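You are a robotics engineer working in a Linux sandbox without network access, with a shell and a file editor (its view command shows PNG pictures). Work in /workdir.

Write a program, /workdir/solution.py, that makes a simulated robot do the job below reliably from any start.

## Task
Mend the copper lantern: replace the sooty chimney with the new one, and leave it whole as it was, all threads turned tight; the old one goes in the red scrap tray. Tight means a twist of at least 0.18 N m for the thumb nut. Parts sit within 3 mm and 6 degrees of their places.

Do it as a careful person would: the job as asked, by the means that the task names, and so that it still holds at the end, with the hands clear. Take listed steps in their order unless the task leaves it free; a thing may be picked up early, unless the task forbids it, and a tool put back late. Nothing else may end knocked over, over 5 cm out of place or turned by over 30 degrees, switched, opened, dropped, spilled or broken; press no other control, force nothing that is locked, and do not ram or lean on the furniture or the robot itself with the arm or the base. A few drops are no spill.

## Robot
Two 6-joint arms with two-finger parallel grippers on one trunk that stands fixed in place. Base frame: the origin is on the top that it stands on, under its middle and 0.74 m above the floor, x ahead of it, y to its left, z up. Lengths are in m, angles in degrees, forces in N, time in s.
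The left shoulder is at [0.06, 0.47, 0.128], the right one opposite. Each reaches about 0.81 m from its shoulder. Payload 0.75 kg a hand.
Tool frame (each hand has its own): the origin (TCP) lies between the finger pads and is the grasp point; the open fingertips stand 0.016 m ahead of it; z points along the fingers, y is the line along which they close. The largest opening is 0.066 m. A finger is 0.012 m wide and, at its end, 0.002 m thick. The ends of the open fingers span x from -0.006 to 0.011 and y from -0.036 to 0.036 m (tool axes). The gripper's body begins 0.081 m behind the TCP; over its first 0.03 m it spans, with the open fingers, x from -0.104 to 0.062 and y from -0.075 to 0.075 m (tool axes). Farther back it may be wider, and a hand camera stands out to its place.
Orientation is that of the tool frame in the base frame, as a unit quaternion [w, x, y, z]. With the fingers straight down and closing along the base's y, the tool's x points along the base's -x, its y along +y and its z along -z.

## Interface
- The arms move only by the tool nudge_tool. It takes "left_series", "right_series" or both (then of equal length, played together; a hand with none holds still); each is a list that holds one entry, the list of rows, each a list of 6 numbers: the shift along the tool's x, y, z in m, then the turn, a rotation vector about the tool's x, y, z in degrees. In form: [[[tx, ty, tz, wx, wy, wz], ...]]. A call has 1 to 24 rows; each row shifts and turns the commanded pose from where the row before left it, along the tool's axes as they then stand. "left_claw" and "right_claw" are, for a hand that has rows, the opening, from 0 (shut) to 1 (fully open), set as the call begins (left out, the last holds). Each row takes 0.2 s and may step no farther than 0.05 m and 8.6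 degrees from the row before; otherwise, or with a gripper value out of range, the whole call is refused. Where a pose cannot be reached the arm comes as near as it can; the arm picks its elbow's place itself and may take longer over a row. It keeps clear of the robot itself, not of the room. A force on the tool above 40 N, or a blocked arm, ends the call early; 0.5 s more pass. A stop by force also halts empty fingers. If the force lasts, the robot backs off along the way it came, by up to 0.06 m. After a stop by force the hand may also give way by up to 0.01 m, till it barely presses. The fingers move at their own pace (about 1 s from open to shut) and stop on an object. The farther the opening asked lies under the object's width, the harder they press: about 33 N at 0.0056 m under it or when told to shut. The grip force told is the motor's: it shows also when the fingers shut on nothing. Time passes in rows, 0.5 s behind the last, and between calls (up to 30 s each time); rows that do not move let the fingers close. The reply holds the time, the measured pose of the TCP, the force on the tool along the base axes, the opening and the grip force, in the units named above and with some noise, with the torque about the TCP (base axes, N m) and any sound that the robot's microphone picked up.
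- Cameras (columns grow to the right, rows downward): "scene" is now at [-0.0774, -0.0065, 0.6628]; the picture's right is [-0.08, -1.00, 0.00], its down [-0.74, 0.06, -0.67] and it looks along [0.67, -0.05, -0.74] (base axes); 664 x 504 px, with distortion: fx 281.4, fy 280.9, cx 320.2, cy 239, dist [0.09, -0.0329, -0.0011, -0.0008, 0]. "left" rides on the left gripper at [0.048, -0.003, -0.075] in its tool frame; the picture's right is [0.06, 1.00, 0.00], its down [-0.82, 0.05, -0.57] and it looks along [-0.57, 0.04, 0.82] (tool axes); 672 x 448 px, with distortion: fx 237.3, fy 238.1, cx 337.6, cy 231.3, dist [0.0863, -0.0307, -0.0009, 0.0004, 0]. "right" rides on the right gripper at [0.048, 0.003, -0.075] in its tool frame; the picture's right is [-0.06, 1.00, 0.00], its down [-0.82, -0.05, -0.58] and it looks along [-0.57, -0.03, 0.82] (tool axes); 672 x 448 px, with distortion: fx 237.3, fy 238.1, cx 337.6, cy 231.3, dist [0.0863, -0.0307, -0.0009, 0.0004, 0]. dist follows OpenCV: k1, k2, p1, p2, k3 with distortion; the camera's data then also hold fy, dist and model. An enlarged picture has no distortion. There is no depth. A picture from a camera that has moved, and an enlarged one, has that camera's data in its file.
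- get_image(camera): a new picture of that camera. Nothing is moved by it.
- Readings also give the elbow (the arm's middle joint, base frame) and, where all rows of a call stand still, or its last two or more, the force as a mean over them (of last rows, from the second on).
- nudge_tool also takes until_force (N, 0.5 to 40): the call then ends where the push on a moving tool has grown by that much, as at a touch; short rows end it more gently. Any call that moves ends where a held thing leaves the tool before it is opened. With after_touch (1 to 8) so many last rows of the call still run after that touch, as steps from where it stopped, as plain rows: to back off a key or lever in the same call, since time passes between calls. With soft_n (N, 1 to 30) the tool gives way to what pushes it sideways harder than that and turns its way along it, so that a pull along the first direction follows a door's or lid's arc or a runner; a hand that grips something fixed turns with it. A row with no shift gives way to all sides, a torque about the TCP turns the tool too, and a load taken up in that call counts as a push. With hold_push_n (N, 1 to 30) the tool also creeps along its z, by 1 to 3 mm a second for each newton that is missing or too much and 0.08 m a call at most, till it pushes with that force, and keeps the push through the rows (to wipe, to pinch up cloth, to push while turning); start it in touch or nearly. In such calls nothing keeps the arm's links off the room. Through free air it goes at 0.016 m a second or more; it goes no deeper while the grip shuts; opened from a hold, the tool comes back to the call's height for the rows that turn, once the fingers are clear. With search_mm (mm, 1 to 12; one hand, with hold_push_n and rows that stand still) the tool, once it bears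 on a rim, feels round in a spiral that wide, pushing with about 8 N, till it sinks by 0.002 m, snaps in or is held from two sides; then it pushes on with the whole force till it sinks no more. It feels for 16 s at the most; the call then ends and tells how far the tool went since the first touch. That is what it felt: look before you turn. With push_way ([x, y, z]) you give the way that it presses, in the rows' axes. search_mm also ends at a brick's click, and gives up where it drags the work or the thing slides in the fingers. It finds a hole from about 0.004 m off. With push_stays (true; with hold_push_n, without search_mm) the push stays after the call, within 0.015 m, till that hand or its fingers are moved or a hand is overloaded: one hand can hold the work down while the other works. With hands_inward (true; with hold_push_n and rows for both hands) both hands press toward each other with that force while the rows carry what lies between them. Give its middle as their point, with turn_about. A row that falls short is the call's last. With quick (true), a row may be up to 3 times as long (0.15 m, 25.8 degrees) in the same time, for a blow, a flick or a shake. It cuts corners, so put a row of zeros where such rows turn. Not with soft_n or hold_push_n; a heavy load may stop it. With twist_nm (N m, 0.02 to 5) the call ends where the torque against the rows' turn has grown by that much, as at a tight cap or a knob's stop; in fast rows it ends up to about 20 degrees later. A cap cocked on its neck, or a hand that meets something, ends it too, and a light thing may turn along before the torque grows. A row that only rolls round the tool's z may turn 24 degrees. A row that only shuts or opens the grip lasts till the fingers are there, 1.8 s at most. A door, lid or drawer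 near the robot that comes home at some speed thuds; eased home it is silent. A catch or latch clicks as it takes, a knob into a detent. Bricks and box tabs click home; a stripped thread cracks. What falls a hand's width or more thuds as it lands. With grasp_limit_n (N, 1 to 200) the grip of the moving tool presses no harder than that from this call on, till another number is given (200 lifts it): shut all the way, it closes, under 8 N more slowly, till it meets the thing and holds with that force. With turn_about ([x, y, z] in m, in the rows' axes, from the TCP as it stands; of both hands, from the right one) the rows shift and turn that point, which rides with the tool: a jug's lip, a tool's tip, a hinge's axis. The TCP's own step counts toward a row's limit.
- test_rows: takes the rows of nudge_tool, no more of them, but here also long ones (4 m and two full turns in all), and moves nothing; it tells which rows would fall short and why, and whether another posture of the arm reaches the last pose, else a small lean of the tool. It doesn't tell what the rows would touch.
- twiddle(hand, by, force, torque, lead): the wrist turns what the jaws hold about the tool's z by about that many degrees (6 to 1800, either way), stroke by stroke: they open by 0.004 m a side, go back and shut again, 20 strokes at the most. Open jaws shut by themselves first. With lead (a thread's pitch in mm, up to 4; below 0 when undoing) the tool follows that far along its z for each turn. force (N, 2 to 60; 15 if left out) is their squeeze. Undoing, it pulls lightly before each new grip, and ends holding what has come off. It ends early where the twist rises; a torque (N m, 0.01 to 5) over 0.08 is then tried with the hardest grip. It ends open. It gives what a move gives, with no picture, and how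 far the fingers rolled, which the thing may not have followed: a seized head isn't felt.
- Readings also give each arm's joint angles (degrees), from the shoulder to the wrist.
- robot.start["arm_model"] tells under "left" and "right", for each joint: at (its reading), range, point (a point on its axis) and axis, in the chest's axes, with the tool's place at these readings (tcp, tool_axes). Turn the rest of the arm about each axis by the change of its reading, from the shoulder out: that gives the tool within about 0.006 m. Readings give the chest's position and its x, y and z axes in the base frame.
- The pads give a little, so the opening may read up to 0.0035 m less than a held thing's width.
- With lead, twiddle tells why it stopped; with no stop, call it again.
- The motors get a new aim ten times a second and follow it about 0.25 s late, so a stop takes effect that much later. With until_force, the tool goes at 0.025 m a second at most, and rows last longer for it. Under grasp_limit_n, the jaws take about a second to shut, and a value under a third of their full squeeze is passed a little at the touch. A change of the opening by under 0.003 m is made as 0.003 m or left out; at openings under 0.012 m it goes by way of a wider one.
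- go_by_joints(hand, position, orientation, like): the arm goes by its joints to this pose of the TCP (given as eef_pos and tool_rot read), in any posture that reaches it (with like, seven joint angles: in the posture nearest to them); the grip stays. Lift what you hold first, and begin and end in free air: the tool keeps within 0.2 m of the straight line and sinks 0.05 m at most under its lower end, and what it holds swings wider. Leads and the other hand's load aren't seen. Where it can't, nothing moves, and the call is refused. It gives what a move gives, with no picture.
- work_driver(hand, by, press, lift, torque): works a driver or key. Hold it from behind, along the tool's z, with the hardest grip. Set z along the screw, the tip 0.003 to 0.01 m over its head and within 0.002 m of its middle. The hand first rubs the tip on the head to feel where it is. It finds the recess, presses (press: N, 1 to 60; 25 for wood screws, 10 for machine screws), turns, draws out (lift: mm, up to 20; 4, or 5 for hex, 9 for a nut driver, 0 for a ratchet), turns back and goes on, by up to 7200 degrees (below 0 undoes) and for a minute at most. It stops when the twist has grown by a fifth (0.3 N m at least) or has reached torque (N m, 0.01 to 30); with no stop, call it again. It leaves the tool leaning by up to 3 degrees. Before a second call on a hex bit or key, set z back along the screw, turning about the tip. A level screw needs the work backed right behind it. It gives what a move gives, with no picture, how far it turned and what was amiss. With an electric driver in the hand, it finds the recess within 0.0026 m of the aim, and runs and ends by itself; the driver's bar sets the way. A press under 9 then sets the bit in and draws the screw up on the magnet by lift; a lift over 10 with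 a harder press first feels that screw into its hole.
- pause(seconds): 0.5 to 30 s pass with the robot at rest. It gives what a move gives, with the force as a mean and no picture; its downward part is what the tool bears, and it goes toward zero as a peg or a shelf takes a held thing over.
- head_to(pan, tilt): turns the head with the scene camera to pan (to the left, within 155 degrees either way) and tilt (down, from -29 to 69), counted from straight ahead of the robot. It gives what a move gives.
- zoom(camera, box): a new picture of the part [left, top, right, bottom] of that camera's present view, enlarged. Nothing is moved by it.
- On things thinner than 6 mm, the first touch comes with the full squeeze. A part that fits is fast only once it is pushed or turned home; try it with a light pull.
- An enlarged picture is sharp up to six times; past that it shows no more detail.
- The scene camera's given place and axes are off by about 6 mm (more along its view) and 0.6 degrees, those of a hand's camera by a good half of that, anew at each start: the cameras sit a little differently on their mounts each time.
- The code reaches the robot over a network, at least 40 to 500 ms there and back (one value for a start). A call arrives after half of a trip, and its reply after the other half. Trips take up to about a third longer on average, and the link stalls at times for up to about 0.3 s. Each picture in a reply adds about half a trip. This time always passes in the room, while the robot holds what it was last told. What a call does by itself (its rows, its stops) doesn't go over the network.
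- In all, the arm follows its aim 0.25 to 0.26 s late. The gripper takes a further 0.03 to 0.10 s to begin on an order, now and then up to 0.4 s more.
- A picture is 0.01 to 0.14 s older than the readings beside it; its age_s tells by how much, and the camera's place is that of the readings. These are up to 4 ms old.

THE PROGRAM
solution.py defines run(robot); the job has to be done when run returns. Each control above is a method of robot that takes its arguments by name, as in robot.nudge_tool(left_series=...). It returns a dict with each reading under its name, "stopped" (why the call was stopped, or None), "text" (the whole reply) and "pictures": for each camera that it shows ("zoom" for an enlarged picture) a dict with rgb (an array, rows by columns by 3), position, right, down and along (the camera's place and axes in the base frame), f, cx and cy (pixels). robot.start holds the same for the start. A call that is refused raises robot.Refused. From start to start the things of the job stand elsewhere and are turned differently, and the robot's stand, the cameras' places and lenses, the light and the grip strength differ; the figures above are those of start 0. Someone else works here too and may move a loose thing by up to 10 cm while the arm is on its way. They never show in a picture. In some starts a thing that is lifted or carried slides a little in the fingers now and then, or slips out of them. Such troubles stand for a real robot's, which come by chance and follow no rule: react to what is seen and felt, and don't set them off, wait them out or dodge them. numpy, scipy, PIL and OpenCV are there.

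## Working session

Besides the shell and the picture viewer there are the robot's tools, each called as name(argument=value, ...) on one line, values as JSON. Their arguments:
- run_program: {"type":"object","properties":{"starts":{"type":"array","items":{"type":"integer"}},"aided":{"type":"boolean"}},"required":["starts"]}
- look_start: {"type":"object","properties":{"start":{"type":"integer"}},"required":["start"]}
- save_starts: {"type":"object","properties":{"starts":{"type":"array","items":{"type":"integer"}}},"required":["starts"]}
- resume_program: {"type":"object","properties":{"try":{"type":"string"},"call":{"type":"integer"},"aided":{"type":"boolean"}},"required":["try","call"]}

Start 0 reads:
time: 0.0
left_eef_pos: [0.2634, 0.1202, 0.3203]
left_tool_rot: [-0.004, 0.003, 1.0, 0.009]
left_contact_force: [0.2, 0.6, -0.1]
left_wrist_torque: [-0.02, -0.02, 0.01]
left_grip_width: 0.066
left_gripper_force: 0.1
left_joint angles: [59.8, 14.3, 0.0, 53.0, 0.0, 113.9, 59.5]
left_elbow: [0.1261, 0.3561, 0.4041]
right_eef_pos: [0.3002, -0.4713, 0.324]
right_tool_rot: [-0.008, -0.001, 1.0, 0.0]
right_contact_force: [0.0, -1.0, 0.6]
right_wrist_torque: [0.0, -0.03, 0.0]
right_grip_width: 0.066
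right_gripper_force: 0.1
right_joint angles: [-0.3, -19.1, 0.0, 91.1, 0.0, 108.9, -0.4]
right_elbow: [0.0178, -0.47, 0.4311]
chest position: [0.0001, 0.0, 0.1282]
chest axes: [[1.0, 0.0, 0.0], [0.0, 1.0, 0.0], [0.0, 0.0, 1.0]]
head pan, tilt: [-4.5, 47.8]
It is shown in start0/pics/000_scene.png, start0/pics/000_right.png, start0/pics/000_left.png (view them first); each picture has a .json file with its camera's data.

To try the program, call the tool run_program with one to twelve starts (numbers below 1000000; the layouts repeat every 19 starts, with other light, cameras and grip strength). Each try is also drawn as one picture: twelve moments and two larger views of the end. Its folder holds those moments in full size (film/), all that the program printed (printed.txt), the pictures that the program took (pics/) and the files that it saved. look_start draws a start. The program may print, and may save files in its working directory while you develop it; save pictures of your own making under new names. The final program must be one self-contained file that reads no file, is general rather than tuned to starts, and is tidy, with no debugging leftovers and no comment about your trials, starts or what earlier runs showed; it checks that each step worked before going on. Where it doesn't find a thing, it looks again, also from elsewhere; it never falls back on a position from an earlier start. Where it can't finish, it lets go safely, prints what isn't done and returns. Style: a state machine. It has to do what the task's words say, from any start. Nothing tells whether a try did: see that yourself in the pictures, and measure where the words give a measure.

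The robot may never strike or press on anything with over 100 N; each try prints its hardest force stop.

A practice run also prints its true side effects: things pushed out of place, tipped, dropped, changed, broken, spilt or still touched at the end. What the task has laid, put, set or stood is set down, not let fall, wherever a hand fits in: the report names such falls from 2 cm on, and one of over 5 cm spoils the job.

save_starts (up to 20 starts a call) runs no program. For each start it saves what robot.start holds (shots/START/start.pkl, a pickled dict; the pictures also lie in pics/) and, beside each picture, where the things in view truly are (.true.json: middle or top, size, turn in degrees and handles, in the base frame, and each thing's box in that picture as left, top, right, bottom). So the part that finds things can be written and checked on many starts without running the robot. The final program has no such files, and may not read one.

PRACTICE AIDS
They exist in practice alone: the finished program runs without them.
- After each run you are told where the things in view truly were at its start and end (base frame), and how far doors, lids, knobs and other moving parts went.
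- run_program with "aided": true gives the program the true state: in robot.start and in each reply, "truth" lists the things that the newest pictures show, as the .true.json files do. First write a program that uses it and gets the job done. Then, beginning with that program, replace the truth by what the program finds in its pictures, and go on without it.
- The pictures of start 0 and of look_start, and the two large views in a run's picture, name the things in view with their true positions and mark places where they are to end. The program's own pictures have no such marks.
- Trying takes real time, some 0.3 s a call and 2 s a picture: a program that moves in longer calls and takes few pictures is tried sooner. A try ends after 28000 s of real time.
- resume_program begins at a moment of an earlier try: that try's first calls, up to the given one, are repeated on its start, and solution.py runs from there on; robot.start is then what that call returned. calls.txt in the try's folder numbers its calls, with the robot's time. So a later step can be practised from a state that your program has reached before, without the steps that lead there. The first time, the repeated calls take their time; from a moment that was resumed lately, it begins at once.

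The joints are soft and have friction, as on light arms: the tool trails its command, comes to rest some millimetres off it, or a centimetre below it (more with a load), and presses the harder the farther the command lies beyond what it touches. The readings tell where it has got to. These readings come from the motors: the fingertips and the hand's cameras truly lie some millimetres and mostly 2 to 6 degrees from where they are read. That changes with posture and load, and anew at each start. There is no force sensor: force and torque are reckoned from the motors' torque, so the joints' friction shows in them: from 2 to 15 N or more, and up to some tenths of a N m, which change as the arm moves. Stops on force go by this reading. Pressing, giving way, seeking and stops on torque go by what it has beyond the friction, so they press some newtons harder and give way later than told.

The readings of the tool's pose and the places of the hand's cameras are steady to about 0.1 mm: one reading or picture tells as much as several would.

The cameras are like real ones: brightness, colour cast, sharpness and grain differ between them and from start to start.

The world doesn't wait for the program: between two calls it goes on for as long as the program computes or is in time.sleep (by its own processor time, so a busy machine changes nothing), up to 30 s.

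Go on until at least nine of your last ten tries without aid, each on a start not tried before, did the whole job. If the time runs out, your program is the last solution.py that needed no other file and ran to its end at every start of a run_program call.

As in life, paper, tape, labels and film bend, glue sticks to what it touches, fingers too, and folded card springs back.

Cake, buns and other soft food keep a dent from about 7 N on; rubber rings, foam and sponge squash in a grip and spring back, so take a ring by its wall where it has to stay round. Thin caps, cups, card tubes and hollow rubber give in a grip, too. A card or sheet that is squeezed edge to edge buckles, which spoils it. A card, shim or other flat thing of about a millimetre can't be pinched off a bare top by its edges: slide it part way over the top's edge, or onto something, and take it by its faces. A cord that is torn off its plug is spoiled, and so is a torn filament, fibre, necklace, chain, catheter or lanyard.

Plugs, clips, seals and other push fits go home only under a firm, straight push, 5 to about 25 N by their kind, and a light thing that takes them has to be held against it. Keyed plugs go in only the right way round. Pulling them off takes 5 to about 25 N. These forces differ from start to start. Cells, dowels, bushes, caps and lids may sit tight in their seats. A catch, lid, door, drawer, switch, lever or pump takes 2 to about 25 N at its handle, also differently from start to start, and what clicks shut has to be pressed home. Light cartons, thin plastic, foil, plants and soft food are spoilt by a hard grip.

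```bash
cd /workdir; ls -laR . | head -50; cat start0/pics/*.json; nproc; free -g; python3 -c "import cv2, scipy, numpy; print(cv2.__version__, scipy.__version__, numpy.__version__)"
```

```text
.:
total 16
drwxr-xr-x  4 agent agent 4096 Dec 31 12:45 .
drwxr-xr-x 22 root  root  4096 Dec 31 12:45 ..
drwxr-xr-x  2 agent agent 4096 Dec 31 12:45 pics
drwxr-xr-x  3 agent agent 4096 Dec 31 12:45 start0

./pics:
total 8
drwxr-xr-x 2 agent agent 4096 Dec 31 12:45 .
drwxr-xr-x 4 agent agent 4096 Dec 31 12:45 ..

./start0:
total 12
drwxr-xr-x 3 agent agent 4096 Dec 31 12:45 .
drwxr-xr-x 4 agent agent 4096 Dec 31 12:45 ..
drwxr-xr-x 2 agent agent 4096 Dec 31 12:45 pics

./start0/pics:
total 1352
drwxr-xr-x 2 agent agent   4096 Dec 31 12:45 .
drwxr-xr-x 3 agent agent   4096 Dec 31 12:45 ..
-rw-r--r-- 1 agent agent    276 Jan  1  1970 000_left.json
-rw-r--r-- 1 agent agent 462931 Jan  1  1970 000_left.png
-rw-r--r-- 1 agent agent    280 Jan  1  1970 000_right.json
-rw-r--r-- 1 agent agent 395557 Jan  1  1970 000_right.png
-rw-r--r-- 1 agent agent    279 Jan  1  1970 000_scene.json
-rw-r--r-- 1 agent agent 496025 Jan  1  1970 000_scene.png
{"position": [0.2156, 0.1166, 0.3952], "right": [-0.0552, 0.9983, 0.018], "down": [0.8215, 0.0352, 0.5691], "along": [0.5675, 0.0462, -0.8221], "f": 237.3, "cx": 337.6, "cy": 231.3, "fy": 238.1, "dist": [0.0863, -0.0307, -0.0009, 0.0004, 0], "model": "radial", "age_s": 0.098}{"position": [0.2536, -0.4687, 0.3991], "right": [0.0587, 0.9983, -0.0007], "down": [0.8247, -0.0481, 0.5636], "along": [0.5626, -0.0337, -0.8261], "f": 237.3, "cx": 337.6, "cy": 231.3, "fy": 238.1, "dist": [0.0863, -0.0307, -0.0009, 0.0004, 0], "model": "radial", "age_s": 0.112}{"position": [-0.0774, -0.0065, 0.6628], "right": [-0.0787, -0.9969, 0.0], "down": [-0.7383, 0.0583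, -0.6719], "along": [0.6698, -0.0529, -0.7406], "f": 281.4, "cx": 320.2, "cy": 239.0, "fy": 280.9, "dist": [0.09, -0.0329, -0.0011, -0.0008, 0], "model": "radial", "age_s": 0.096}2
               total        used        free      shared  buff/cache   available
Mem:               3           0           3           0           0           3
Swap:              0           0           0
4.12.0 1.16.1 2.3.5
```

View /workdir/start0/pics/000_scene.png

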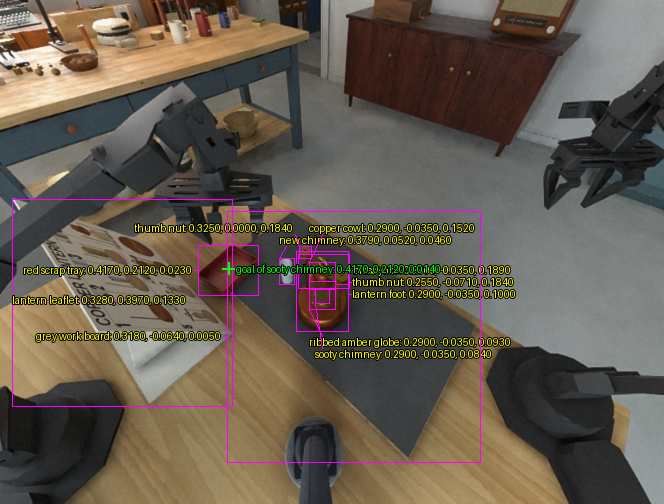

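View /workdir/start0/pics/000_right.png

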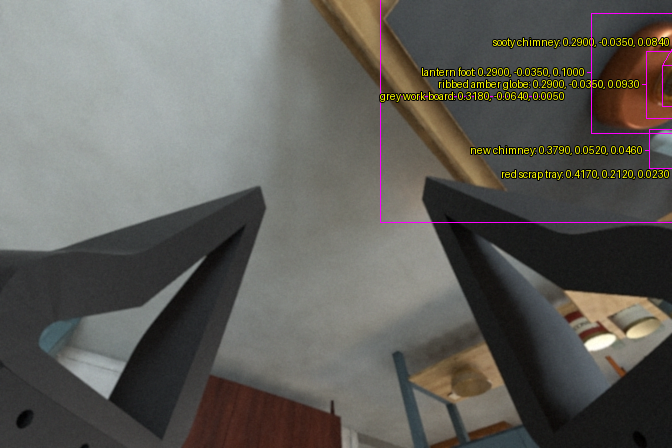

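View /workdir/start0/pics/000_left.png

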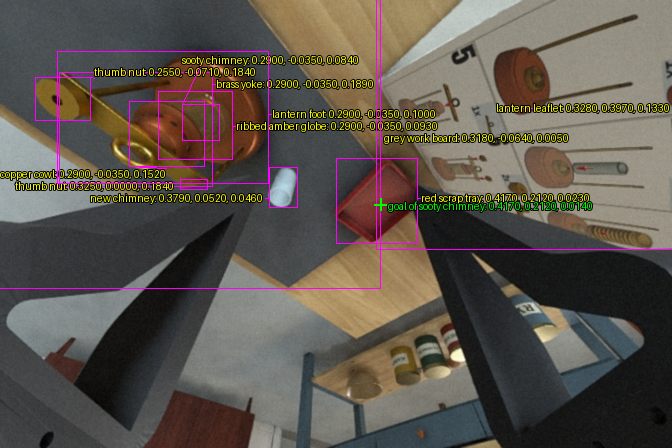

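save_starts(starts=[0,1,2,3,4,5,6,7,8,9,10,11,12,13,14,15,16,17,18])

```text
shots/0: start.pkl, pics/000_scene.true.json, pics/000_right.true.json, pics/000_left.true.json
start 1: the simulator could not run this start; take another
start 2: the simulator could not run this start; take another
shots/3: start.pkl, pics/000_scene.true.json, pics/000_right.true.json, pics/000_left.true.json
shots/4: start.pkl, pics/000_scene.true.json, pics/000_right.true.json, pics/000_left.true.json
start 5: the simulator could not run this start; take another
shots/6: start.pkl, pics/000_scene.true.json, pics/000_right.true.json, pics/000_left.true.json
shots/7: start.pkl, pics/000_scene.true.json, pics/000_right.true.json, pics/000_left.true.json
shots/8: start.pkl, pics/000_scene.true.json, pics/000_right.true.json, pics/000_left.true.json
start 9: the simulator could not run this start; take another
shots/10: start.pkl, pics/000_scene.true.json, pics/000_right.true.json, pics/000_left.true.json
shots/11: start.pkl, pics/000_scene.true.json, pics/000_right.true.json, pics/000_left.true.json
shots/12: start.pkl, pics/000_scene.true.json, pics/000_right.true.json, pics/000_left.true.json
shots/13: start.pkl, pics/000_scene.true.json, pics/000_right.true.json, pics/000_left.true.json
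start 14: the simulator could not run this start; take another
shots/15: start.pkl, pics/000_scene.true.json, pics/000_right.true.json, pics/000_left.true.json
start 16: the simulator could not run this start; take another
shots/17: start.pkl, pics/000_scene.true.json, pics/000_right.true.json, pics/000_left.true.json
shots/18: start.pkl, pics/000_scene.true.json, pics/000_right.true.json, pics/000_left.true.json
```

```bash
cd /workdir; ls -R shots/0; cat shots/0/pics/000_scene.true.json; echo; python3 -c "
import pickle
d=pickle.load(open('shots/0/start.pkl','rb'))
for k,v in d.items():
    if k=='pictures':
        for c,p in v.items():
            print(c,{kk:(vv if kk!='rgb' else vv.shape) for kk,vv in p.items()})
    else: print(k,v)
"
```

```text
shots/0:
pics
start.pkl

shots/0/pics:
000_left.json
000_left.png
000_left.true.json
000_right.json
000_right.png
000_right.true.json
000_scene.json
000_scene.png
000_scene.true.json
{"time_s": 0.0, "things": [{"name": "new chimney", "centre": [0.379, 0.052, 0.046], "size": [0.032, 0.03, 0.072], "yaw": -1.0, "tilt": 0, "foot_top_z": [0.01, 0.082], "box": [279, 258, 294, 284]}, {"name": "ribbed amber globe", "centre": [0.29, -0.035, 0.093], "size": [0.058, 0.058, 0.09], "yaw": 45.0, "tilt": 0, "foot_top_z": [0.048, 0.138], "box": [309, 281, 335, 309]}, {"name": "copper cowl", "centre": [0.29, -0.035, 0.152], "size": [0.059, 0.059, 0.04], "yaw": 45.0, "tilt": 0, "foot_top_z": [0.132, 0.172], "box": [309, 262, 335, 289]}, {"name": "brass yoke", "centre": [0.29, -0.035, 0.189], "size": [0.124, 0.02, 0.035], "yaw": 45.0, "tilt": 0, "foot_top_z": [0.172, 0.207], "box": [298, 254, 349, 288]}, {"name": "thumb nut", "centre": [0.255, -0.071, 0.184], "size": [0.026, 0.026, 0.015], "yaw": 45.0, "tilt": 0, "foot_top_z": [0.177, 0.192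], "box": [335, 270, 348, 284]}, {"name": "thumb nut", "centre": [0.325, 0.0, 0.184], "size": [0.026, 0.026, 0.015], "yaw": 45.0, "tilt": 0, "foot_top_z": [0.177, 0.192], "box": [299, 246, 311, 258]}, {"name": "sooty chimney", "centre": [0.29, -0.035, 0.084], "size": [0.032, 0.03, 0.072], "yaw": 45.0, "tilt": 0, "foot_top_z": [0.048, 0.12], "box": [315, 288, 329, 303]}, {"name": "scrap", "top": [0.417, 0.212, 0.014], "size": [0.124, 0.094], "yaw": 143.0}, {"name": "lantern foot", "centre": [0.29, -0.035, 0.1], "size": [0.132, 0.132, 0.179], "yaw": 45.0, "tilt": 0, "foot_top_z": [0.01, 0.189], "box": [296, 251, 348, 331]}, {"name": "red scrap tray", "centre": [0.417, 0.212, 0.023], "size": [0.13, 0.1, 0.025], "yaw": 143.0, "tilt": 0, "foot_top_z": [0.01, 0.035], "box": [198, 245, 258, 295]}, {"name": "grey work board", "centre": [0.318, -0.064, 0.005], "size": [0.62, 0.33, 0.01], "yaw": 45.0, "tilt": 0, "foot_top_z": [0.0, 0.01], "box": [227, 211, 480, 462]}, {"name": "lantern leaflet", "centre": [0.328, 0.397, 0.133], "size": [0.42, 0.193, 0.265], "yaw": 43.0, "tilt": 0, "foot_top_z": [0.0, 0.265], "box": [12, 199, 232, 406]}]}
stopped None
text time: 0.0
left_eef_pos: [0.2634, 0.1202, 0.3203]
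left_tool_rot: [-0.004, 0.003, 1.0, 0.009]
left_contact_force: [0.2, 0.6, -0.1]
left_wrist_torque: [-0.02, -0.02, 0.01]
left_grip_width: 0.066
left_gripper_force: 0.1
left_joint angles: [59.8, 14.3, 0.0, 53.0, 0.0, 113.9, 59.5]
left_elbow: [0.1261, 0.3561, 0.4041]
right_eef_pos: [0.3002, -0.4713, 0.324]
right_tool_rot: [-0.008, -0.001, 1.0, 0.0]
right_contact_force: [0.0, -1.0, 0.6]
right_wrist_torque: [0.0, -0.03, 0.0]
right_grip_width: 0.066
right_gripper_force: 0.1
right_joint angles: [-0.3, -19.1, 0.0, 91.1, 0.0, 108.9, -0.4]
right_elbow: [0.0178, -0.47, 0.4311]
chest position: [0.0001, 0.0, 0.1282]
chest axes: [[1.0, 0.0, 0.0], [0.0, 1.0, 0.0], [0.0, 0.0, 1.0]]
head pan, tilt: [-4.5, 47.8]
time 0.0
left_eef_pos [0.2634, 0.1202, 0.3203]
left_tool_rot [-0.004, 0.003, 1.0, 0.009]
left_contact_force [0.2, 0.6, -0.1]
left_wrist_torque [-0.02, -0.02, 0.01]
left_grip_width 0.066
left_gripper_force 0.1
left_joint angles [59.8, 14.3, 0.0, 53.0, 0.0, 113.9, 59.5]
left_elbow [0.1261, 0.3561, 0.4041]
right_eef_pos [0.3002, -0.4713, 0.324]
right_tool_rot [-0.008, -0.001, 1.0, 0.0]
right_contact_force [0.0, -1.0, 0.6]
right_wrist_torque [0.0, -0.03, 0.0]
right_grip_width 0.066
right_gripper_force 0.1
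right_joint angles [-0.3, -19.1, 0.0, 91.1, 0.0, 108.9, -0.4]
right_elbow [0.0178, -0.47, 0.4311]
chest position [0.0001, 0.0, 0.1282]
chest axes [[1.0, 0.0, 0.0], [0.0, 1.0, 0.0], [0.0, 0.0, 1.0]]
head pan, tilt [-4.5, 47.8]
scene {'position': array([-0.0774, -0.0065,  0.6628]), 'right': array([-0.0787, -0.9969,  0.    ]), 'down': array([-0.7383,  0.0583, -0.6719]), 'along': array([ 0.6698, -0.0529, -0.7406]), 'f': 281.4, 'cx': 320.2, 'cy': 239.0, 'fy': 280.9, 'dist': array([ 0.09  , -0.0329, -0.0011, -0.0008,  0.    ]), 'model': 'radial', 'age_s': 0.096, 'rgb': (504, 664, 3)}
right {'position': array([ 0.2536, -0.4687,  0.3991]), 'right': array([ 5.870e-02,  9.983e-01, -7.000e-04]), 'down': array([ 0.8247, -0.0481,  0.5636]), 'along': array([ 0.5626, -0.0337, -0.8261]), 'f': 237.3, 'cx': 337.6, 'cy': 231.3, 'fy': 238.1, 'dist': array([ 0.0863, -0.0307, -0.0009,  0.0004,  0.    ]), 'model': 'radial', 'age_s': 0.112, 'rgb': (448, 672, 3)}
left {'position': array([0.2156, 0.1166, 0.3952]), 'right': array([-0.0552,  0.9983,  0.018 ]), 'down': array([0.8215, 0.0352, 0.5691]), 'along': array([ 0.5675,  0.0462, -0.8221]), 'f': 237.3, 'cx': 337.6, 'cy': 231.3, 'fy': 238.1, 'dist': array([ 0.0863, -0.0307, -0.0009,  0.0004,  0.    ]), 'model': 'radial', 'age_s': 0.098, 'rgb': (448, 672, 3)}
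arm_model {'left': {'at': [59.83, 14.29, 0.01, 53.0, 0.0, 113.88, 59.52], 'range': [[-175.0, 175.0], [-104.0, 70.0], [0.0, 0.0], [2.0, 178.0], [-175.0, 175.0], [-105.0, 126.0], [-175.0, 175.0]], 'point': [[0.06, 0.47, -0.048], [0.06, 0.47, 0.0], [0.06, 0.47, 0.0], [0.1262, 0.3561, 0.276], [0.219, 0.1966, 0.3532], [0.2653, 0.1168, 0.3918], [0.2643, 0.1187, 0.2871]], 'axis': [[0.0, 0.0, -1.0], [0.8645, 0.5026, 0.0], [0.0, 0.0, 0.0], [0.8645, 0.5026, 0.0], [-0.4637, 0.7975, -0.3859], [0.8645, 0.5026, 0.0], [0.0103, -0.0178, 0.9998]], 'slides': [False, False, False, False, False, False, False], 'tcp': [0.2634, 0.1204, 0.1921], 'tool_axes': [[-0.9999, 0.0044, 0.0096], [0.0046, 0.9998, 0.0178], [-0.0095, 0.0178, -0.9998]]}, 'right': {'at': [-0.32, -19.1, 0.0, 91.1, 0.02, 108.93, -0.42], 'range': [[-175.0, 175.0], [-104.0, 70.0], [0.0, 0.0], [2.0, 178.0], [-175.0, 175.0], [-105.0, 126.0], [-175.0, 175.0]], 'point': [[0.06, -0.47, -0.048], [0.06, -0.47, 0.0], [0.06, -0.47, 0.0], [0.0181, -0.4698, 0.303], [0.2083, -0.4708, 0.3648], [0.3034, -0.4713, 0.3957], [0.3017, -0.4713, 0.291]], 'axis': [[0.0, 0.0, 1.0], [0.0055, 1.0, 0.0], [0.0, 0.0, 0.0], [0.0055, 1.0, 0.0], [0.951, -0.0053, 0.309], [0.0054, 1.0, 0.0003], [-0.0161, 0.0004, -0.9999]], 'slides': [False, False, False, False, False, False, False], 'tcp': [0.3003, -0.4713, 0.196], 'tool_axes': [[-0.9999, -0.001, 0.0154], [-0.001, 1.0, 0.0004], [-0.0154, 0.0004, -0.9999]]}}
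```

```bash
cd /workdir; cat > tab.py <<'E'
import json,glob,pickle,sys
for s in sorted(int(p.split('/')[1]) for p in glob.glob('shots/*')):
    T={}
    for c in ['scene','left','right']:
        for t in json.load(open(f'shots/{s}/pics/000_{c}.true.json'))['things']:
            T[(t['name'],tuple(t.get('centre',t.get('top'))))]=t
    d=pickle.load(open(f'shots/{s}/start.pkl','rb'))
    print('==',s,d['left_eef_pos'],d['right_eef_pos'],d['head pan, tilt'],d['chest position'],d['arm_model']['left']['point'][0],d['pictures']['scene']['position'])
    for k,t in T.items():
        print('   ',t['name'],k[1],t['size'],t['yaw'],t.get('foot_top_z'))
E
python3 tab.py
```

```text
== 0 [0.2634, 0.1202, 0.3203] [0.3002, -0.4713, 0.324] [-4.5, 47.8] [0.0001, 0.0, 0.1282] [0.06, 0.47, -0.048] [-0.0774 -0.0065  0.6628]
    new chimney (0.379, 0.052, 0.046) [0.032, 0.03, 0.072] -1.0 [0.01, 0.082]
    ribbed amber globe (0.29, -0.035, 0.093) [0.058, 0.058, 0.09] 45.0 [0.048, 0.138]
    copper cowl (0.29, -0.035, 0.152) [0.059, 0.059, 0.04] 45.0 [0.132, 0.172]
    brass yoke (0.29, -0.035, 0.189) [0.124, 0.02, 0.035] 45.0 [0.172, 0.207]
    thumb nut (0.255, -0.071, 0.184) [0.026, 0.026, 0.015] 45.0 [0.177, 0.192]
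    thumb nut (0.325, 0.0, 0.184) [0.026, 0.026, 0.015] 45.0 [0.177, 0.192]
    sooty chimney (0.29, -0.035, 0.084) [0.032, 0.03, 0.072] 45.0 [0.048, 0.12]
    scrap (0.417, 0.212, 0.014) [0.124, 0.094] 143.0 None
    lantern foot (0.29, -0.035, 0.1) [0.132, 0.132, 0.179] 45.0 [0.01, 0.189]
    red scrap tray (0.417, 0.212, 0.023) [0.13, 0.1, 0.025] 143.0 [0.01, 0.035]
    grey work board (0.318, -0.064, 0.005) [0.62, 0.33, 0.01] 45.0 [0.0, 0.01]
    lantern leaflet (0.328, 0.397, 0.133) [0.42, 0.193, 0.265] 43.0 [0.0, 0.265]
== 3 [0.3002, 0.4689, 0.324] [0.2852, -0.2101, 0.3213] [-15.3, 65.5] [0.0, -0.0, 0.128] [0.06, 0.47, -0.048] [-0.0997 -0.0165  0.6402]
    new chimney (0.232, 0.058, 0.046) [0.032, 0.03, 0.072] 8.0 [0.01, 0.082]
    ribbed amber globe (0.255, -0.071, 0.093) [0.058, 0.058, 0.09] 45.0 [0.048, 0.138]
    copper cowl (0.255, -0.071, 0.152) [0.059, 0.059, 0.04] 45.0 [0.132, 0.172]
    brass yoke (0.255, -0.071, 0.189) [0.124, 0.02, 0.035] 45.0 [0.172, 0.207]
    thumb nut (0.219, -0.106, 0.184) [0.026, 0.026, 0.015] 45.0 [0.177, 0.192]
    thumb nut (0.29, -0.035, 0.184) [0.026, 0.026, 0.015] 45.0 [0.177, 0.192]
    sooty chimney (0.255, -0.071, 0.084) [0.032, 0.03, 0.072] 45.0 [0.048, 0.12]
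    scrap (0.416, 0.033, 0.014) [0.124, 0.094] 23.0 None
    lantern leaflet (0.313, 0.351, 0.133) [0.42, 0.193, 0.265] 49.0 [0.0, 0.265]
    lantern foot (0.255, -0.071, 0.1) [0.132, 0.132, 0.179] 45.0 [0.01, 0.189]
    grey work board (0.283, -0.099, 0.005) [0.62, 0.33, 0.01] 45.0 [0.0, 0.01]
    red scrap tray (0.416, 0.033, 0.023) [0.13, 0.1, 0.025] 23.0 [0.01, 0.035]
== 4 [0.3028, 0.1835, 0.3206] [0.3001, -0.4698, 0.3236] [21.7, 42.1] [-0.0001, -0.0001, 0.1281] [0.06, 0.47, -0.048] [-0.0784  0.0325  0.6712]
    new chimney (0.4, 0.071, 0.046) [0.032, 0.03, 0.072] 49.0 [0.01, 0.082]
    ribbed amber globe (0.325, 0.0, 0.093) [0.058, 0.058, 0.09] 45.0 [0.048, 0.138]
    copper cowl (0.325, 0.0, 0.152) [0.059, 0.059, 0.04] 45.0 [0.132, 0.172]
    brass yoke (0.325, 0.0, 0.189) [0.124, 0.02, 0.035] 45.0 [0.172, 0.207]
    thumb nut (0.29, -0.035, 0.184) [0.026, 0.026, 0.015] 45.0 [0.177, 0.192]
    thumb nut (0.361, 0.035, 0.184) [0.026, 0.026, 0.015] 45.0 [0.177, 0.192]
    sooty chimney (0.325, 0.0, 0.084) [0.032, 0.03, 0.072] 45.0 [0.048, 0.12]
    scrap (0.552, 0.085, 0.014) [0.124, 0.094] 45.0 None
    lantern foot (0.325, 0.0, 0.1) [0.132, 0.132, 0.179] 45.0 [0.01, 0.189]
    grey work board (0.354, -0.028, 0.005) [0.62, 0.33, 0.01] 45.0 [0.0, 0.01]
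    red scrap tray (0.552, 0.085, 0.023) [0.13, 0.1, 0.025] 45.0 [0.01, 0.035]
== 6 [0.2999, 0.4694, 0.3239] [0.3002, -0.4694, 0.324] [3.6, 51.5] [-0.0003, 0.0001, 0.128] [0.06, 0.47, -0.048] [-0.0809  0.0049  0.6575]
    new chimney (0.39, 0.066, 0.046) [0.032, 0.03, 0.072] 75.0 [0.01, 0.082]
    ribbed amber globe (0.255, -0.071, 0.093) [0.058, 0.058, 0.09] 45.0 [0.048, 0.138]
    copper cowl (0.255, -0.071, 0.152) [0.059, 0.059, 0.04] 45.0 [0.132, 0.172]
    brass yoke (0.255, -0.071, 0.189) [0.124, 0.02, 0.035] 45.0 [0.172, 0.207]
    thumb nut (0.219, -0.106, 0.184) [0.026, 0.026, 0.015] 45.0 [0.177, 0.192]
    thumb nut (0.29, -0.035, 0.184) [0.026, 0.026, 0.015] 45.0 [0.177, 0.192]
    sooty chimney (0.255, -0.071, 0.084) [0.032, 0.03, 0.072] 45.0 [0.048, 0.12]
    scrap (0.481, 0.014, 0.014) [0.124, 0.094] 45.0 None
    lantern leaflet (0.278, 0.369, 0.133) [0.42, 0.193, 0.265] 57.0 [0.0, 0.265]
== 7 [0.2779, 0.0778, 0.3196] [0.2553, -0.1346, 0.3207] [2.3, 56.6] [-0.0002, -0.0, 0.1279] [0.06, 0.47, -0.048] [-0.0864  0.003   0.6507]
    new chimney (0.311, 0.081, 0.046) [0.032, 0.03, 0.072] -114.0 [0.01, 0.082]
    ribbed amber globe (0.255, -0.071, 0.093) [0.058, 0.058, 0.09] 45.0 [0.048, 0.138]
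    copper cowl (0.255, -0.071, 0.152) [0.059, 0.059, 0.04] 45.0 [0.132, 0.172]
    brass yoke (0.255, -0.071, 0.189) [0.124, 0.02, 0.035] 45.0 [0.172, 0.207]
    thumb nut (0.219, -0.106, 0.184) [0.026, 0.026, 0.015] 45.0 [0.177, 0.192]
    thumb nut (0.29, -0.035, 0.184) [0.026, 0.026, 0.015] 45.0 [0.177, 0.192]
    sooty chimney (0.255, -0.071, 0.084) [0.032, 0.03, 0.072] 45.0 [0.048, 0.12]
    scrap (0.406, -0.004, 0.014) [0.124, 0.094] 59.0 None
    lantern foot (0.255, -0.071, 0.1) [0.132, 0.132, 0.179] 45.0 [0.01, 0.189]
    grey work board (0.283, -0.099, 0.005) [0.62, 0.33, 0.01] 45.0 [0.0, 0.01]
    red scrap tray (0.406, -0.004, 0.023) [0.13, 0.1, 0.025] 59.0 [0.01, 0.035]
    lantern leaflet (0.297, 0.351, 0.133) [0.42, 0.193, 0.265] 46.0 [0.0, 0.265]
== 8 [0.2786, 0.0758, 0.3196] [0.2697, -0.1019, 0.3198] [14.8, 51.5] [0.0001, 0.0, 0.1278] [0.06, 0.47, -0.048] [-0.0834  0.0202  0.6575]
    new chimney (0.18, -0.062, 0.046) [0.032, 0.03, 0.072] -47.0 [0.01, 0.082]
    ribbed amber globe (0.29, -0.035, 0.093) [0.058, 0.058, 0.09] 45.0 [0.048, 0.138]
    copper cowl (0.29, -0.035, 0.152) [0.059, 0.059, 0.04] 45.0 [0.132, 0.172]
    brass yoke (0.29, -0.035, 0.189) [0.124, 0.02, 0.035] 45.0 [0.172, 0.207]
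    thumb nut (0.255, -0.071, 0.184) [0.026, 0.026, 0.015] 45.0 [0.177, 0.192]
    thumb nut (0.325, 0.0, 0.184) [0.026, 0.026, 0.015] 45.0 [0.177, 0.192]
    sooty chimney (0.29, -0.035, 0.084) [0.032, 0.03, 0.072] 45.0 [0.048, 0.12]
    scrap (0.413, 0.151, 0.014) [0.124, 0.094] 127.0 None
    lantern foot (0.29, -0.035, 0.1) [0.132, 0.132, 0.179] 45.0 [0.01, 0.189]
    grey work board (0.318, -0.064, 0.005) [0.62, 0.33, 0.01] 45.0 [0.0, 0.01]
    red scrap tray (0.413, 0.151, 0.023) [0.13, 0.1, 0.025] 127.0 [0.01, 0.035]
    lantern leaflet (0.363, 0.399, 0.133) [0.42, 0.193, 0.265] 44.0 [0.0, 0.265]
== 10 [0.2696, 0.1037, 0.32] [0.2984, -0.1899, 0.3206] [15.5, 46.4] [-0.0001, -0.0001, 0.1281] [0.06, 0.47, -0.048] [-0.0788  0.0225  0.6648]
    new chimney (0.416, 0.104, 0.046) [0.032, 0.03, 0.072] 59.0 [0.01, 0.082]
    ribbed amber globe (0.255, -0.071, 0.093) [0.058, 0.058, 0.09] 45.0 [0.048, 0.138]
    copper cowl (0.255, -0.071, 0.152) [0.059, 0.059, 0.04] 45.0 [0.132, 0.172]
    brass yoke (0.255, -0.071, 0.189) [0.124, 0.02, 0.035] 45.0 [0.172, 0.207]
    thumb nut (0.219, -0.106, 0.184) [0.026, 0.026, 0.015] 45.0 [0.177, 0.192]
    thumb nut (0.29, -0.035, 0.184) [0.026, 0.026, 0.015] 45.0 [0.177, 0.192]
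    sooty chimney (0.255, -0.071, 0.084) [0.032, 0.03, 0.072] 45.0 [0.048, 0.12]
    scrap (0.481, 0.014, 0.014) [0.124, 0.094] 45.0 None
    lantern foot (0.255, -0.071, 0.1) [0.132, 0.132, 0.179] 45.0 [0.01, 0.189]
    grey work board (0.283, -0.099, 0.005) [0.62, 0.33, 0.01] 45.0 [0.0, 0.01]
    lantern leaflet (0.316, 0.376, 0.133) [0.42, 0.193, 0.265] 36.0 [0.0, 0.265]
    red scrap tray (0.481, 0.014, 0.023) [0.13, 0.1, 0.025] 45.0 [0.01, 0.035]
== 11 [0.3001, 0.469, 0.3243] [0.3001, -0.4702, 0.3235] [11.1, 58.5] [0.0, 0.0, 0.128] [0.06, 0.47, -0.048] [-0.09    0.0138  0.6483]
    new chimney (0.348, 0.106, 0.046) [0.032, 0.03, 0.072] -179.0 [0.01, 0.082]
    ribbed amber globe (0.255, -0.071, 0.093) [0.058, 0.058, 0.09] 45.0 [0.048, 0.138]
    copper cowl (0.255, -0.071, 0.152) [0.059, 0.059, 0.04] 45.0 [0.132, 0.172]
    brass yoke (0.255, -0.071, 0.189) [0.124, 0.02, 0.035] 45.0 [0.172, 0.207]
    thumb nut (0.219, -0.106, 0.184) [0.026, 0.026, 0.015] 45.0 [0.177, 0.192]
    thumb nut (0.29, -0.035, 0.184) [0.026, 0.026, 0.015] 45.0 [0.177, 0.192]
    sooty chimney (0.255, -0.071, 0.084) [0.032, 0.03, 0.072] 45.0 [0.048, 0.12]
    scrap (0.481, 0.014, 0.014) [0.124, 0.094] 45.0 None
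    lantern leaflet (0.268, 0.362, 0.133) [0.42, 0.193, 0.265] 50.0 [0.0, 0.265]
== 12 [0.2997, 0.1878, 0.3206] [0.2792, -0.0734, 0.3223] [-12.5, 51.7] [-0.0, -0.0, 0.1281] [0.06, 0.47, -0.048] [-0.0829 -0.0172  0.6572]
    new chimney (0.418, 0.097, 0.046) [0.032, 0.03, 0.072] -168.0 [0.01, 0.082]
    ribbed amber globe (0.325, 0.0, 0.093) [0.058, 0.058, 0.09] 45.0 [0.048, 0.138]
    copper cowl (0.325, 0.0, 0.152) [0.059, 0.059, 0.04] 45.0 [0.132, 0.172]
    brass yoke (0.325, 0.0, 0.189) [0.124, 0.02, 0.035] 45.0 [0.172, 0.207]
    thumb nut (0.29, -0.035, 0.184) [0.026, 0.026, 0.015] 45.0 [0.177, 0.192]
    thumb nut (0.361, 0.035, 0.184) [0.026, 0.026, 0.015] 45.0 [0.177, 0.192]
    sooty chimney (0.325, 0.0, 0.084) [0.032, 0.03, 0.072] 45.0 [0.048, 0.12]
    scrap (0.552, 0.085, 0.014) [0.124, 0.094] 45.0 None
    lantern foot (0.325, 0.0, 0.1) [0.132, 0.132, 0.179] 45.0 [0.01, 0.189]
    grey work board (0.354, -0.028, 0.005) [0.62, 0.33, 0.01] 45.0 [0.0, 0.01]
    lantern leaflet (0.367, 0.416, 0.133) [0.42, 0.193, 0.265] 48.0 [0.0, 0.265]
    red scrap tray (0.552, 0.085, 0.023) [0.13, 0.1, 0.025] 45.0 [0.01, 0.035]
== 13 [0.2731, 0.0938, 0.3201] [0.3003, -0.4696, 0.3235] [-20.9, 55.1] [0.0001, 0.0001, 0.128] [0.06, 0.47, -0.048] [-0.0896 -0.0269  0.6526]
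    new chimney (0.266, 0.103, 0.046) [0.032, 0.03, 0.072] -159.0 [0.01, 0.082]
    ribbed amber globe (0.255, -0.071, 0.093) [0.058, 0.058, 0.09] 45.0 [0.048, 0.138]
    copper cowl (0.255, -0.071, 0.152) [0.059, 0.059, 0.04] 45.0 [0.132, 0.172]
    brass yoke (0.255, -0.071, 0.189) [0.124, 0.02, 0.035] 45.0 [0.172, 0.207]
    thumb nut (0.219, -0.106, 0.184) [0.026, 0.026, 0.015] 45.0 [0.177, 0.192]
    thumb nut (0.29, -0.035, 0.184) [0.026, 0.026, 0.015] 45.0 [0.177, 0.192]
    sooty chimney (0.255, -0.071, 0.084) [0.032, 0.03, 0.072] 45.0 [0.048, 0.12]
    scrap (0.417, 0.011, 0.014) [0.124, 0.094] 114.0 None
    lantern foot (0.255, -0.071, 0.1) [0.132, 0.132, 0.179] 45.0 [0.01, 0.189]
    red scrap tray (0.417, 0.011, 0.023) [0.13, 0.1, 0.025] 114.0 [0.01, 0.035]
    grey work board (0.283, -0.099, 0.005) [0.62, 0.33, 0.01] 45.0 [0.0, 0.01]
    lantern leaflet (0.285, 0.393, 0.133) [0.42, 0.193, 0.265] 51.0 [0.0, 0.265]
== 15 [0.2778, 0.0814, 0.3196] [0.3002, -0.4693, 0.3237] [6.1, 49.8] [-0.0002, -0.0, 0.128] [0.06, 0.47, -0.048] [-0.0795  0.0086  0.6599]
    new chimney (0.375, 0.093, 0.046) [0.032, 0.03, 0.072] 40.0 [0.01, 0.082]
    ribbed amber globe (0.255, -0.071, 0.093) [0.058, 0.058, 0.09] 45.0 [0.048, 0.138]
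    copper cowl (0.255, -0.071, 0.152) [0.059, 0.059, 0.04] 45.0 [0.132, 0.172]
    brass yoke (0.255, -0.071, 0.189) [0.124, 0.02, 0.035] 45.0 [0.172, 0.207]
    thumb nut (0.219, -0.106, 0.184) [0.026, 0.026, 0.015] 45.0 [0.177, 0.192]
    thumb nut (0.29, -0.035, 0.184) [0.026, 0.026, 0.015] 45.0 [0.177, 0.192]
    sooty chimney (0.255, -0.071, 0.084) [0.032, 0.03, 0.072] 45.0 [0.048, 0.12]
    scrap (0.481, 0.014, 0.014) [0.124, 0.094] 45.0 None
    lantern foot (0.255, -0.071, 0.1) [0.132, 0.132, 0.179] 45.0 [0.01, 0.189]
    grey work board (0.283, -0.099, 0.005) [0.62, 0.33, 0.01] 45.0 [0.0, 0.01]
    red scrap tray (0.481, 0.014, 0.023) [0.13, 0.1, 0.025] 45.0 [0.01, 0.035]
    lantern leaflet (0.264, 0.394, 0.133) [0.42, 0.193, 0.265] 57.0 [0.0, 0.265]
== 17 [0.2811, 0.0727, 0.3192] [0.3001, -0.4697, 0.3242] [-5.4, 50.8] [-0.0, -0.0001, 0.1279] [0.06, 0.47, -0.048] [-0.0804 -0.0076  0.6584]
    new chimney (0.281, 0.088, 0.046) [0.032, 0.03, 0.072] -122.0 [0.01, 0.082]
    ribbed amber globe (0.255, -0.071, 0.093) [0.058, 0.058, 0.09] 45.0 [0.048, 0.138]
    copper cowl (0.255, -0.071, 0.152) [0.059, 0.059, 0.04] 45.0 [0.132, 0.172]
    brass yoke (0.255, -0.071, 0.189) [0.124, 0.02, 0.035] 45.0 [0.172, 0.207]
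    thumb nut (0.219, -0.106, 0.184) [0.026, 0.026, 0.015] 45.0 [0.177, 0.192]
    thumb nut (0.29, -0.035, 0.184) [0.026, 0.026, 0.015] 45.0 [0.177, 0.192]
    sooty chimney (0.255, -0.071, 0.084) [0.032, 0.03, 0.072] 45.0 [0.048, 0.12]
    scrap (0.42, 0.028, 0.014) [0.124, 0.094] 148.0 None
    lantern foot (0.255, -0.071, 0.1) [0.132, 0.132, 0.179] 45.0 [0.01, 0.189]
    red scrap tray (0.42, 0.028, 0.023) [0.13, 0.1, 0.025] 148.0 [0.01, 0.035]
    grey work board (0.283, -0.099, 0.005) [0.62, 0.33, 0.01] 45.0 [0.0, 0.01]
    lantern leaflet (0.276, 0.358, 0.133) [0.42, 0.193, 0.265] 39.0 [0.0, 0.265]
== 18 [0.278, 0.0766, 0.32] [0.3001, -0.4703, 0.3236] [10.5, 48.5] [0.0001, 0.0001, 0.1281] [0.06, 0.47, -0.048] [-0.0791  0.0149  0.6617]
    new chimney (0.322, 0.027, 0.046) [0.032, 0.03, 0.072] 7.0 [0.01, 0.082]
    ribbed amber globe (0.255, -0.071, 0.093) [0.058, 0.058, 0.09] 45.0 [0.048, 0.138]
    copper cowl (0.255, -0.071, 0.152) [0.059, 0.059, 0.04] 45.0 [0.132, 0.172]
    brass yoke (0.255, -0.071, 0.189) [0.124, 0.02, 0.035] 45.0 [0.172, 0.207]
    thumb nut (0.219, -0.106, 0.184) [0.026, 0.026, 0.015] 45.0 [0.177, 0.192]
    thumb nut (0.29, -0.035, 0.184) [0.026, 0.026, 0.015] 45.0 [0.177, 0.192]
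    sooty chimney (0.255, -0.071, 0.084) [0.032, 0.03, 0.072] 45.0 [0.048, 0.12]
    scrap (0.481, 0.014, 0.014) [0.124, 0.094] 45.0 None
    lantern foot (0.255, -0.071, 0.1) [0.132, 0.132, 0.179] 45.0 [0.01, 0.189]
    grey work board (0.283, -0.099, 0.005) [0.62, 0.33, 0.01] 45.0 [0.0, 0.01]
    red scrap tray (0.481, 0.014, 0.023) [0.13, 0.1, 0.025] 45.0 [0.01, 0.035]
    lantern leaflet (0.288, 0.409, 0.133) [0.42, 0.193, 0.265] 48.0 [0.0, 0.265]
```

```bash
cd /workdir; mkdir -p v; python3 -c "
from PIL import Image
import glob
S=[0,3,4,6,7,8,10,11,12,13,15,17]
W=Image.new('RGB',(664*3,504*4))
for i,s in enumerate(S):
    W.paste(Image.open(f'shots/{s}/pics/000_scene.png'),(664*(i%3),504*(i//3)))
W.save('v/all.png')
"
```

```text
(no output)
```

View /workdir/v/all.png

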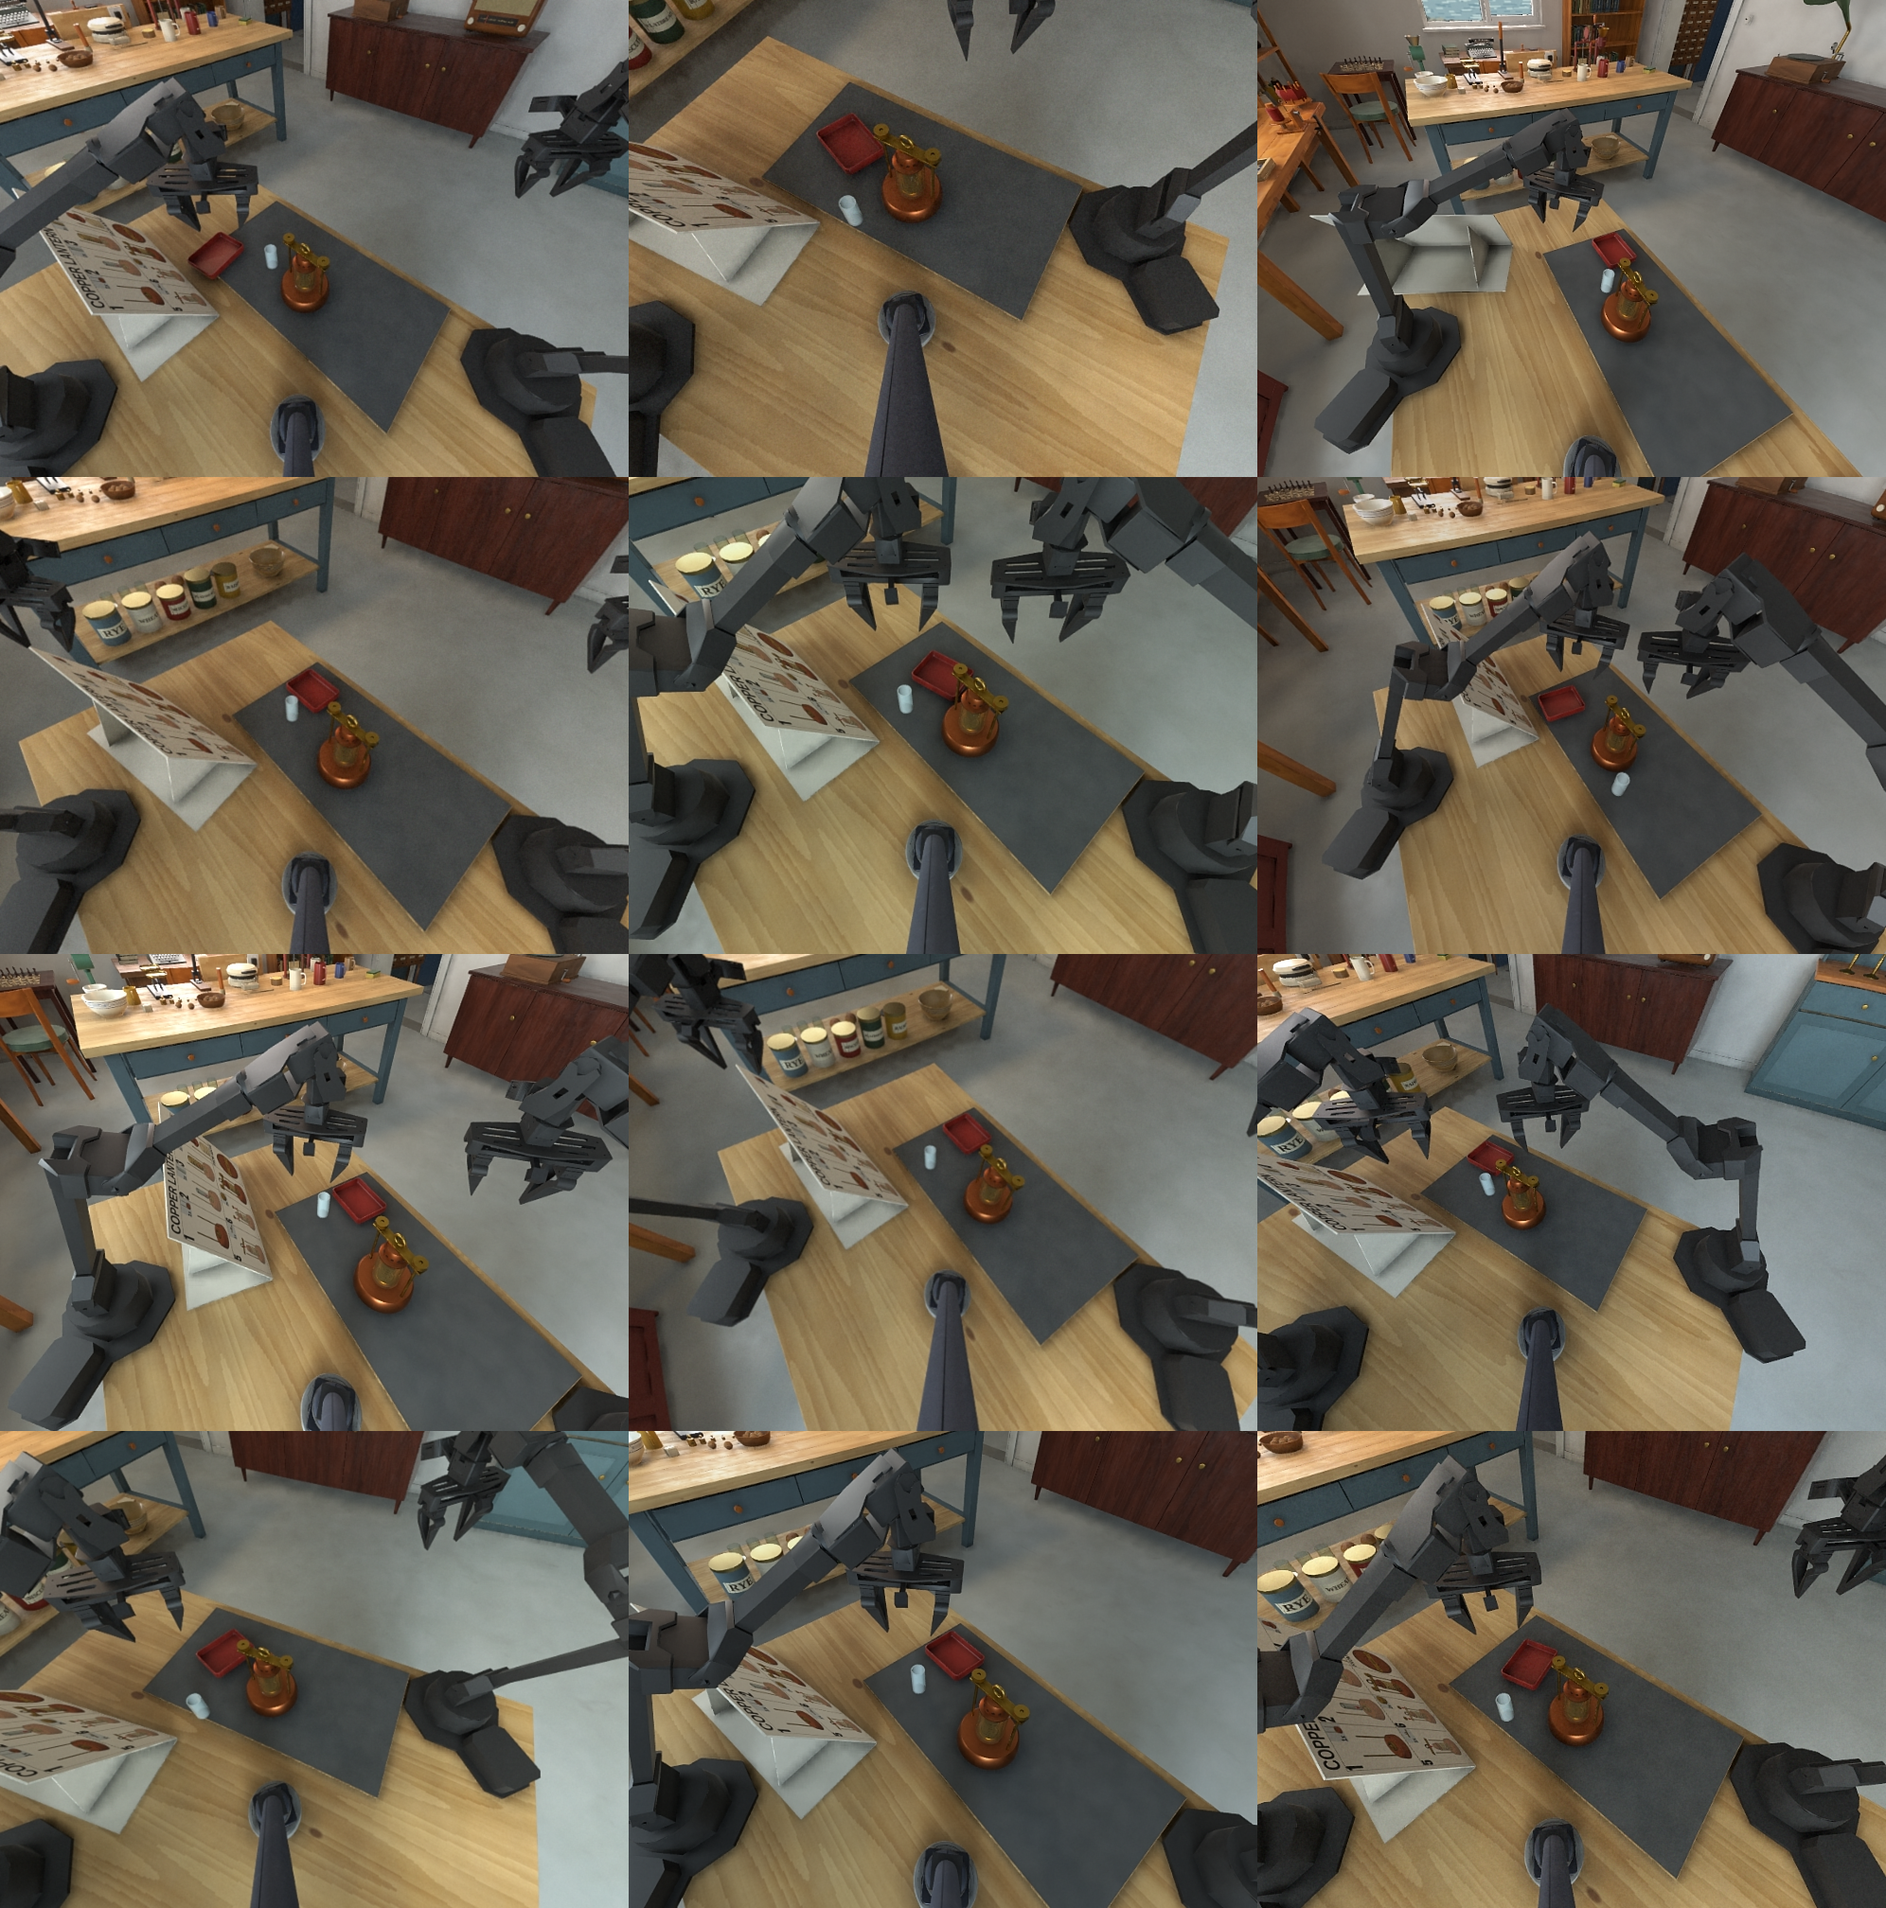

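```bash
cd /workdir; cat > solution.py <<'E'
import numpy as np, os, sys, time
from scipy.spatial.transform import Rotation as Ro
def q2R(q): return Ro.from_quat([q[1],q[2],q[3],q[0]]).as_matrix()
def R2q(R):
    q=Ro.from_matrix(R).as_quat(); return [float(q[3]),float(q[0]),float(q[1]),float(q[2])]
DOWN=np.diag([-1.,1,-1])
def ori(yaw,pitch=0): return Ro.from_euler('z',yaw,degrees=True).as_matrix()@Ro.from_euler('y',-pitch,degrees=True).as_matrix()@DOWN
def run(robot):
    print(os.getcwd(), os.listdir('.'), sys.version, [a for a in dir(robot) if a[0]!='_'])
    r=robot.zoom(camera='scene',box=[265,235,385,335]); print(r['text']); print({k:v for k,v in r['pictures']['zoom'].items() if k!='rgb'}, r['pictures']['zoom']['rgb'].shape, r.keys())
    r=robot.go_by_joints(hand='left',position=[0.1,0.25,0.40],orientation=R2q(ori(-60))); print(r['text'], r.keys())
    r=robot.go_by_joints(hand='right',position=[0.36,-0.105,0.16],orientation=R2q(ori(135,30))); print(r['text'])
    r=robot.get_image(camera='right'); print(r['text'], r.keys())
    r=robot.zoom(camera='right',box=[200,100,480,380])
    r=robot.nudge_tool(right_series=[[[0,0,0,0,0,0]]*2]); print(r['text'], r.keys(), r['pictures'].keys())
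    r=robot.nudge_tool(right_series=[[[0,0,0,0,0,0]]*2]); print(r['text'])
    r=robot.nudge_tool(right_series=[[[0,0,-0.02,0,0,0]]*4]); print(r['text'])
    r=robot.go_by_joints(hand='right',position=[0.45,-0.15,0.32],orientation=R2q(ori(135,30))); print(r['text'])
    r=robot.go_by_joints(hand='right',position=[0.46,0.15,0.28],orientation=R2q(ori(120,30))); print(r['text'])
    r=robot.get_image(camera='right'); 
    r=robot.zoom(camera='right',box=[130,80,540,350])
    print(r.get('truth'))
E
```

```text
(no output)
```

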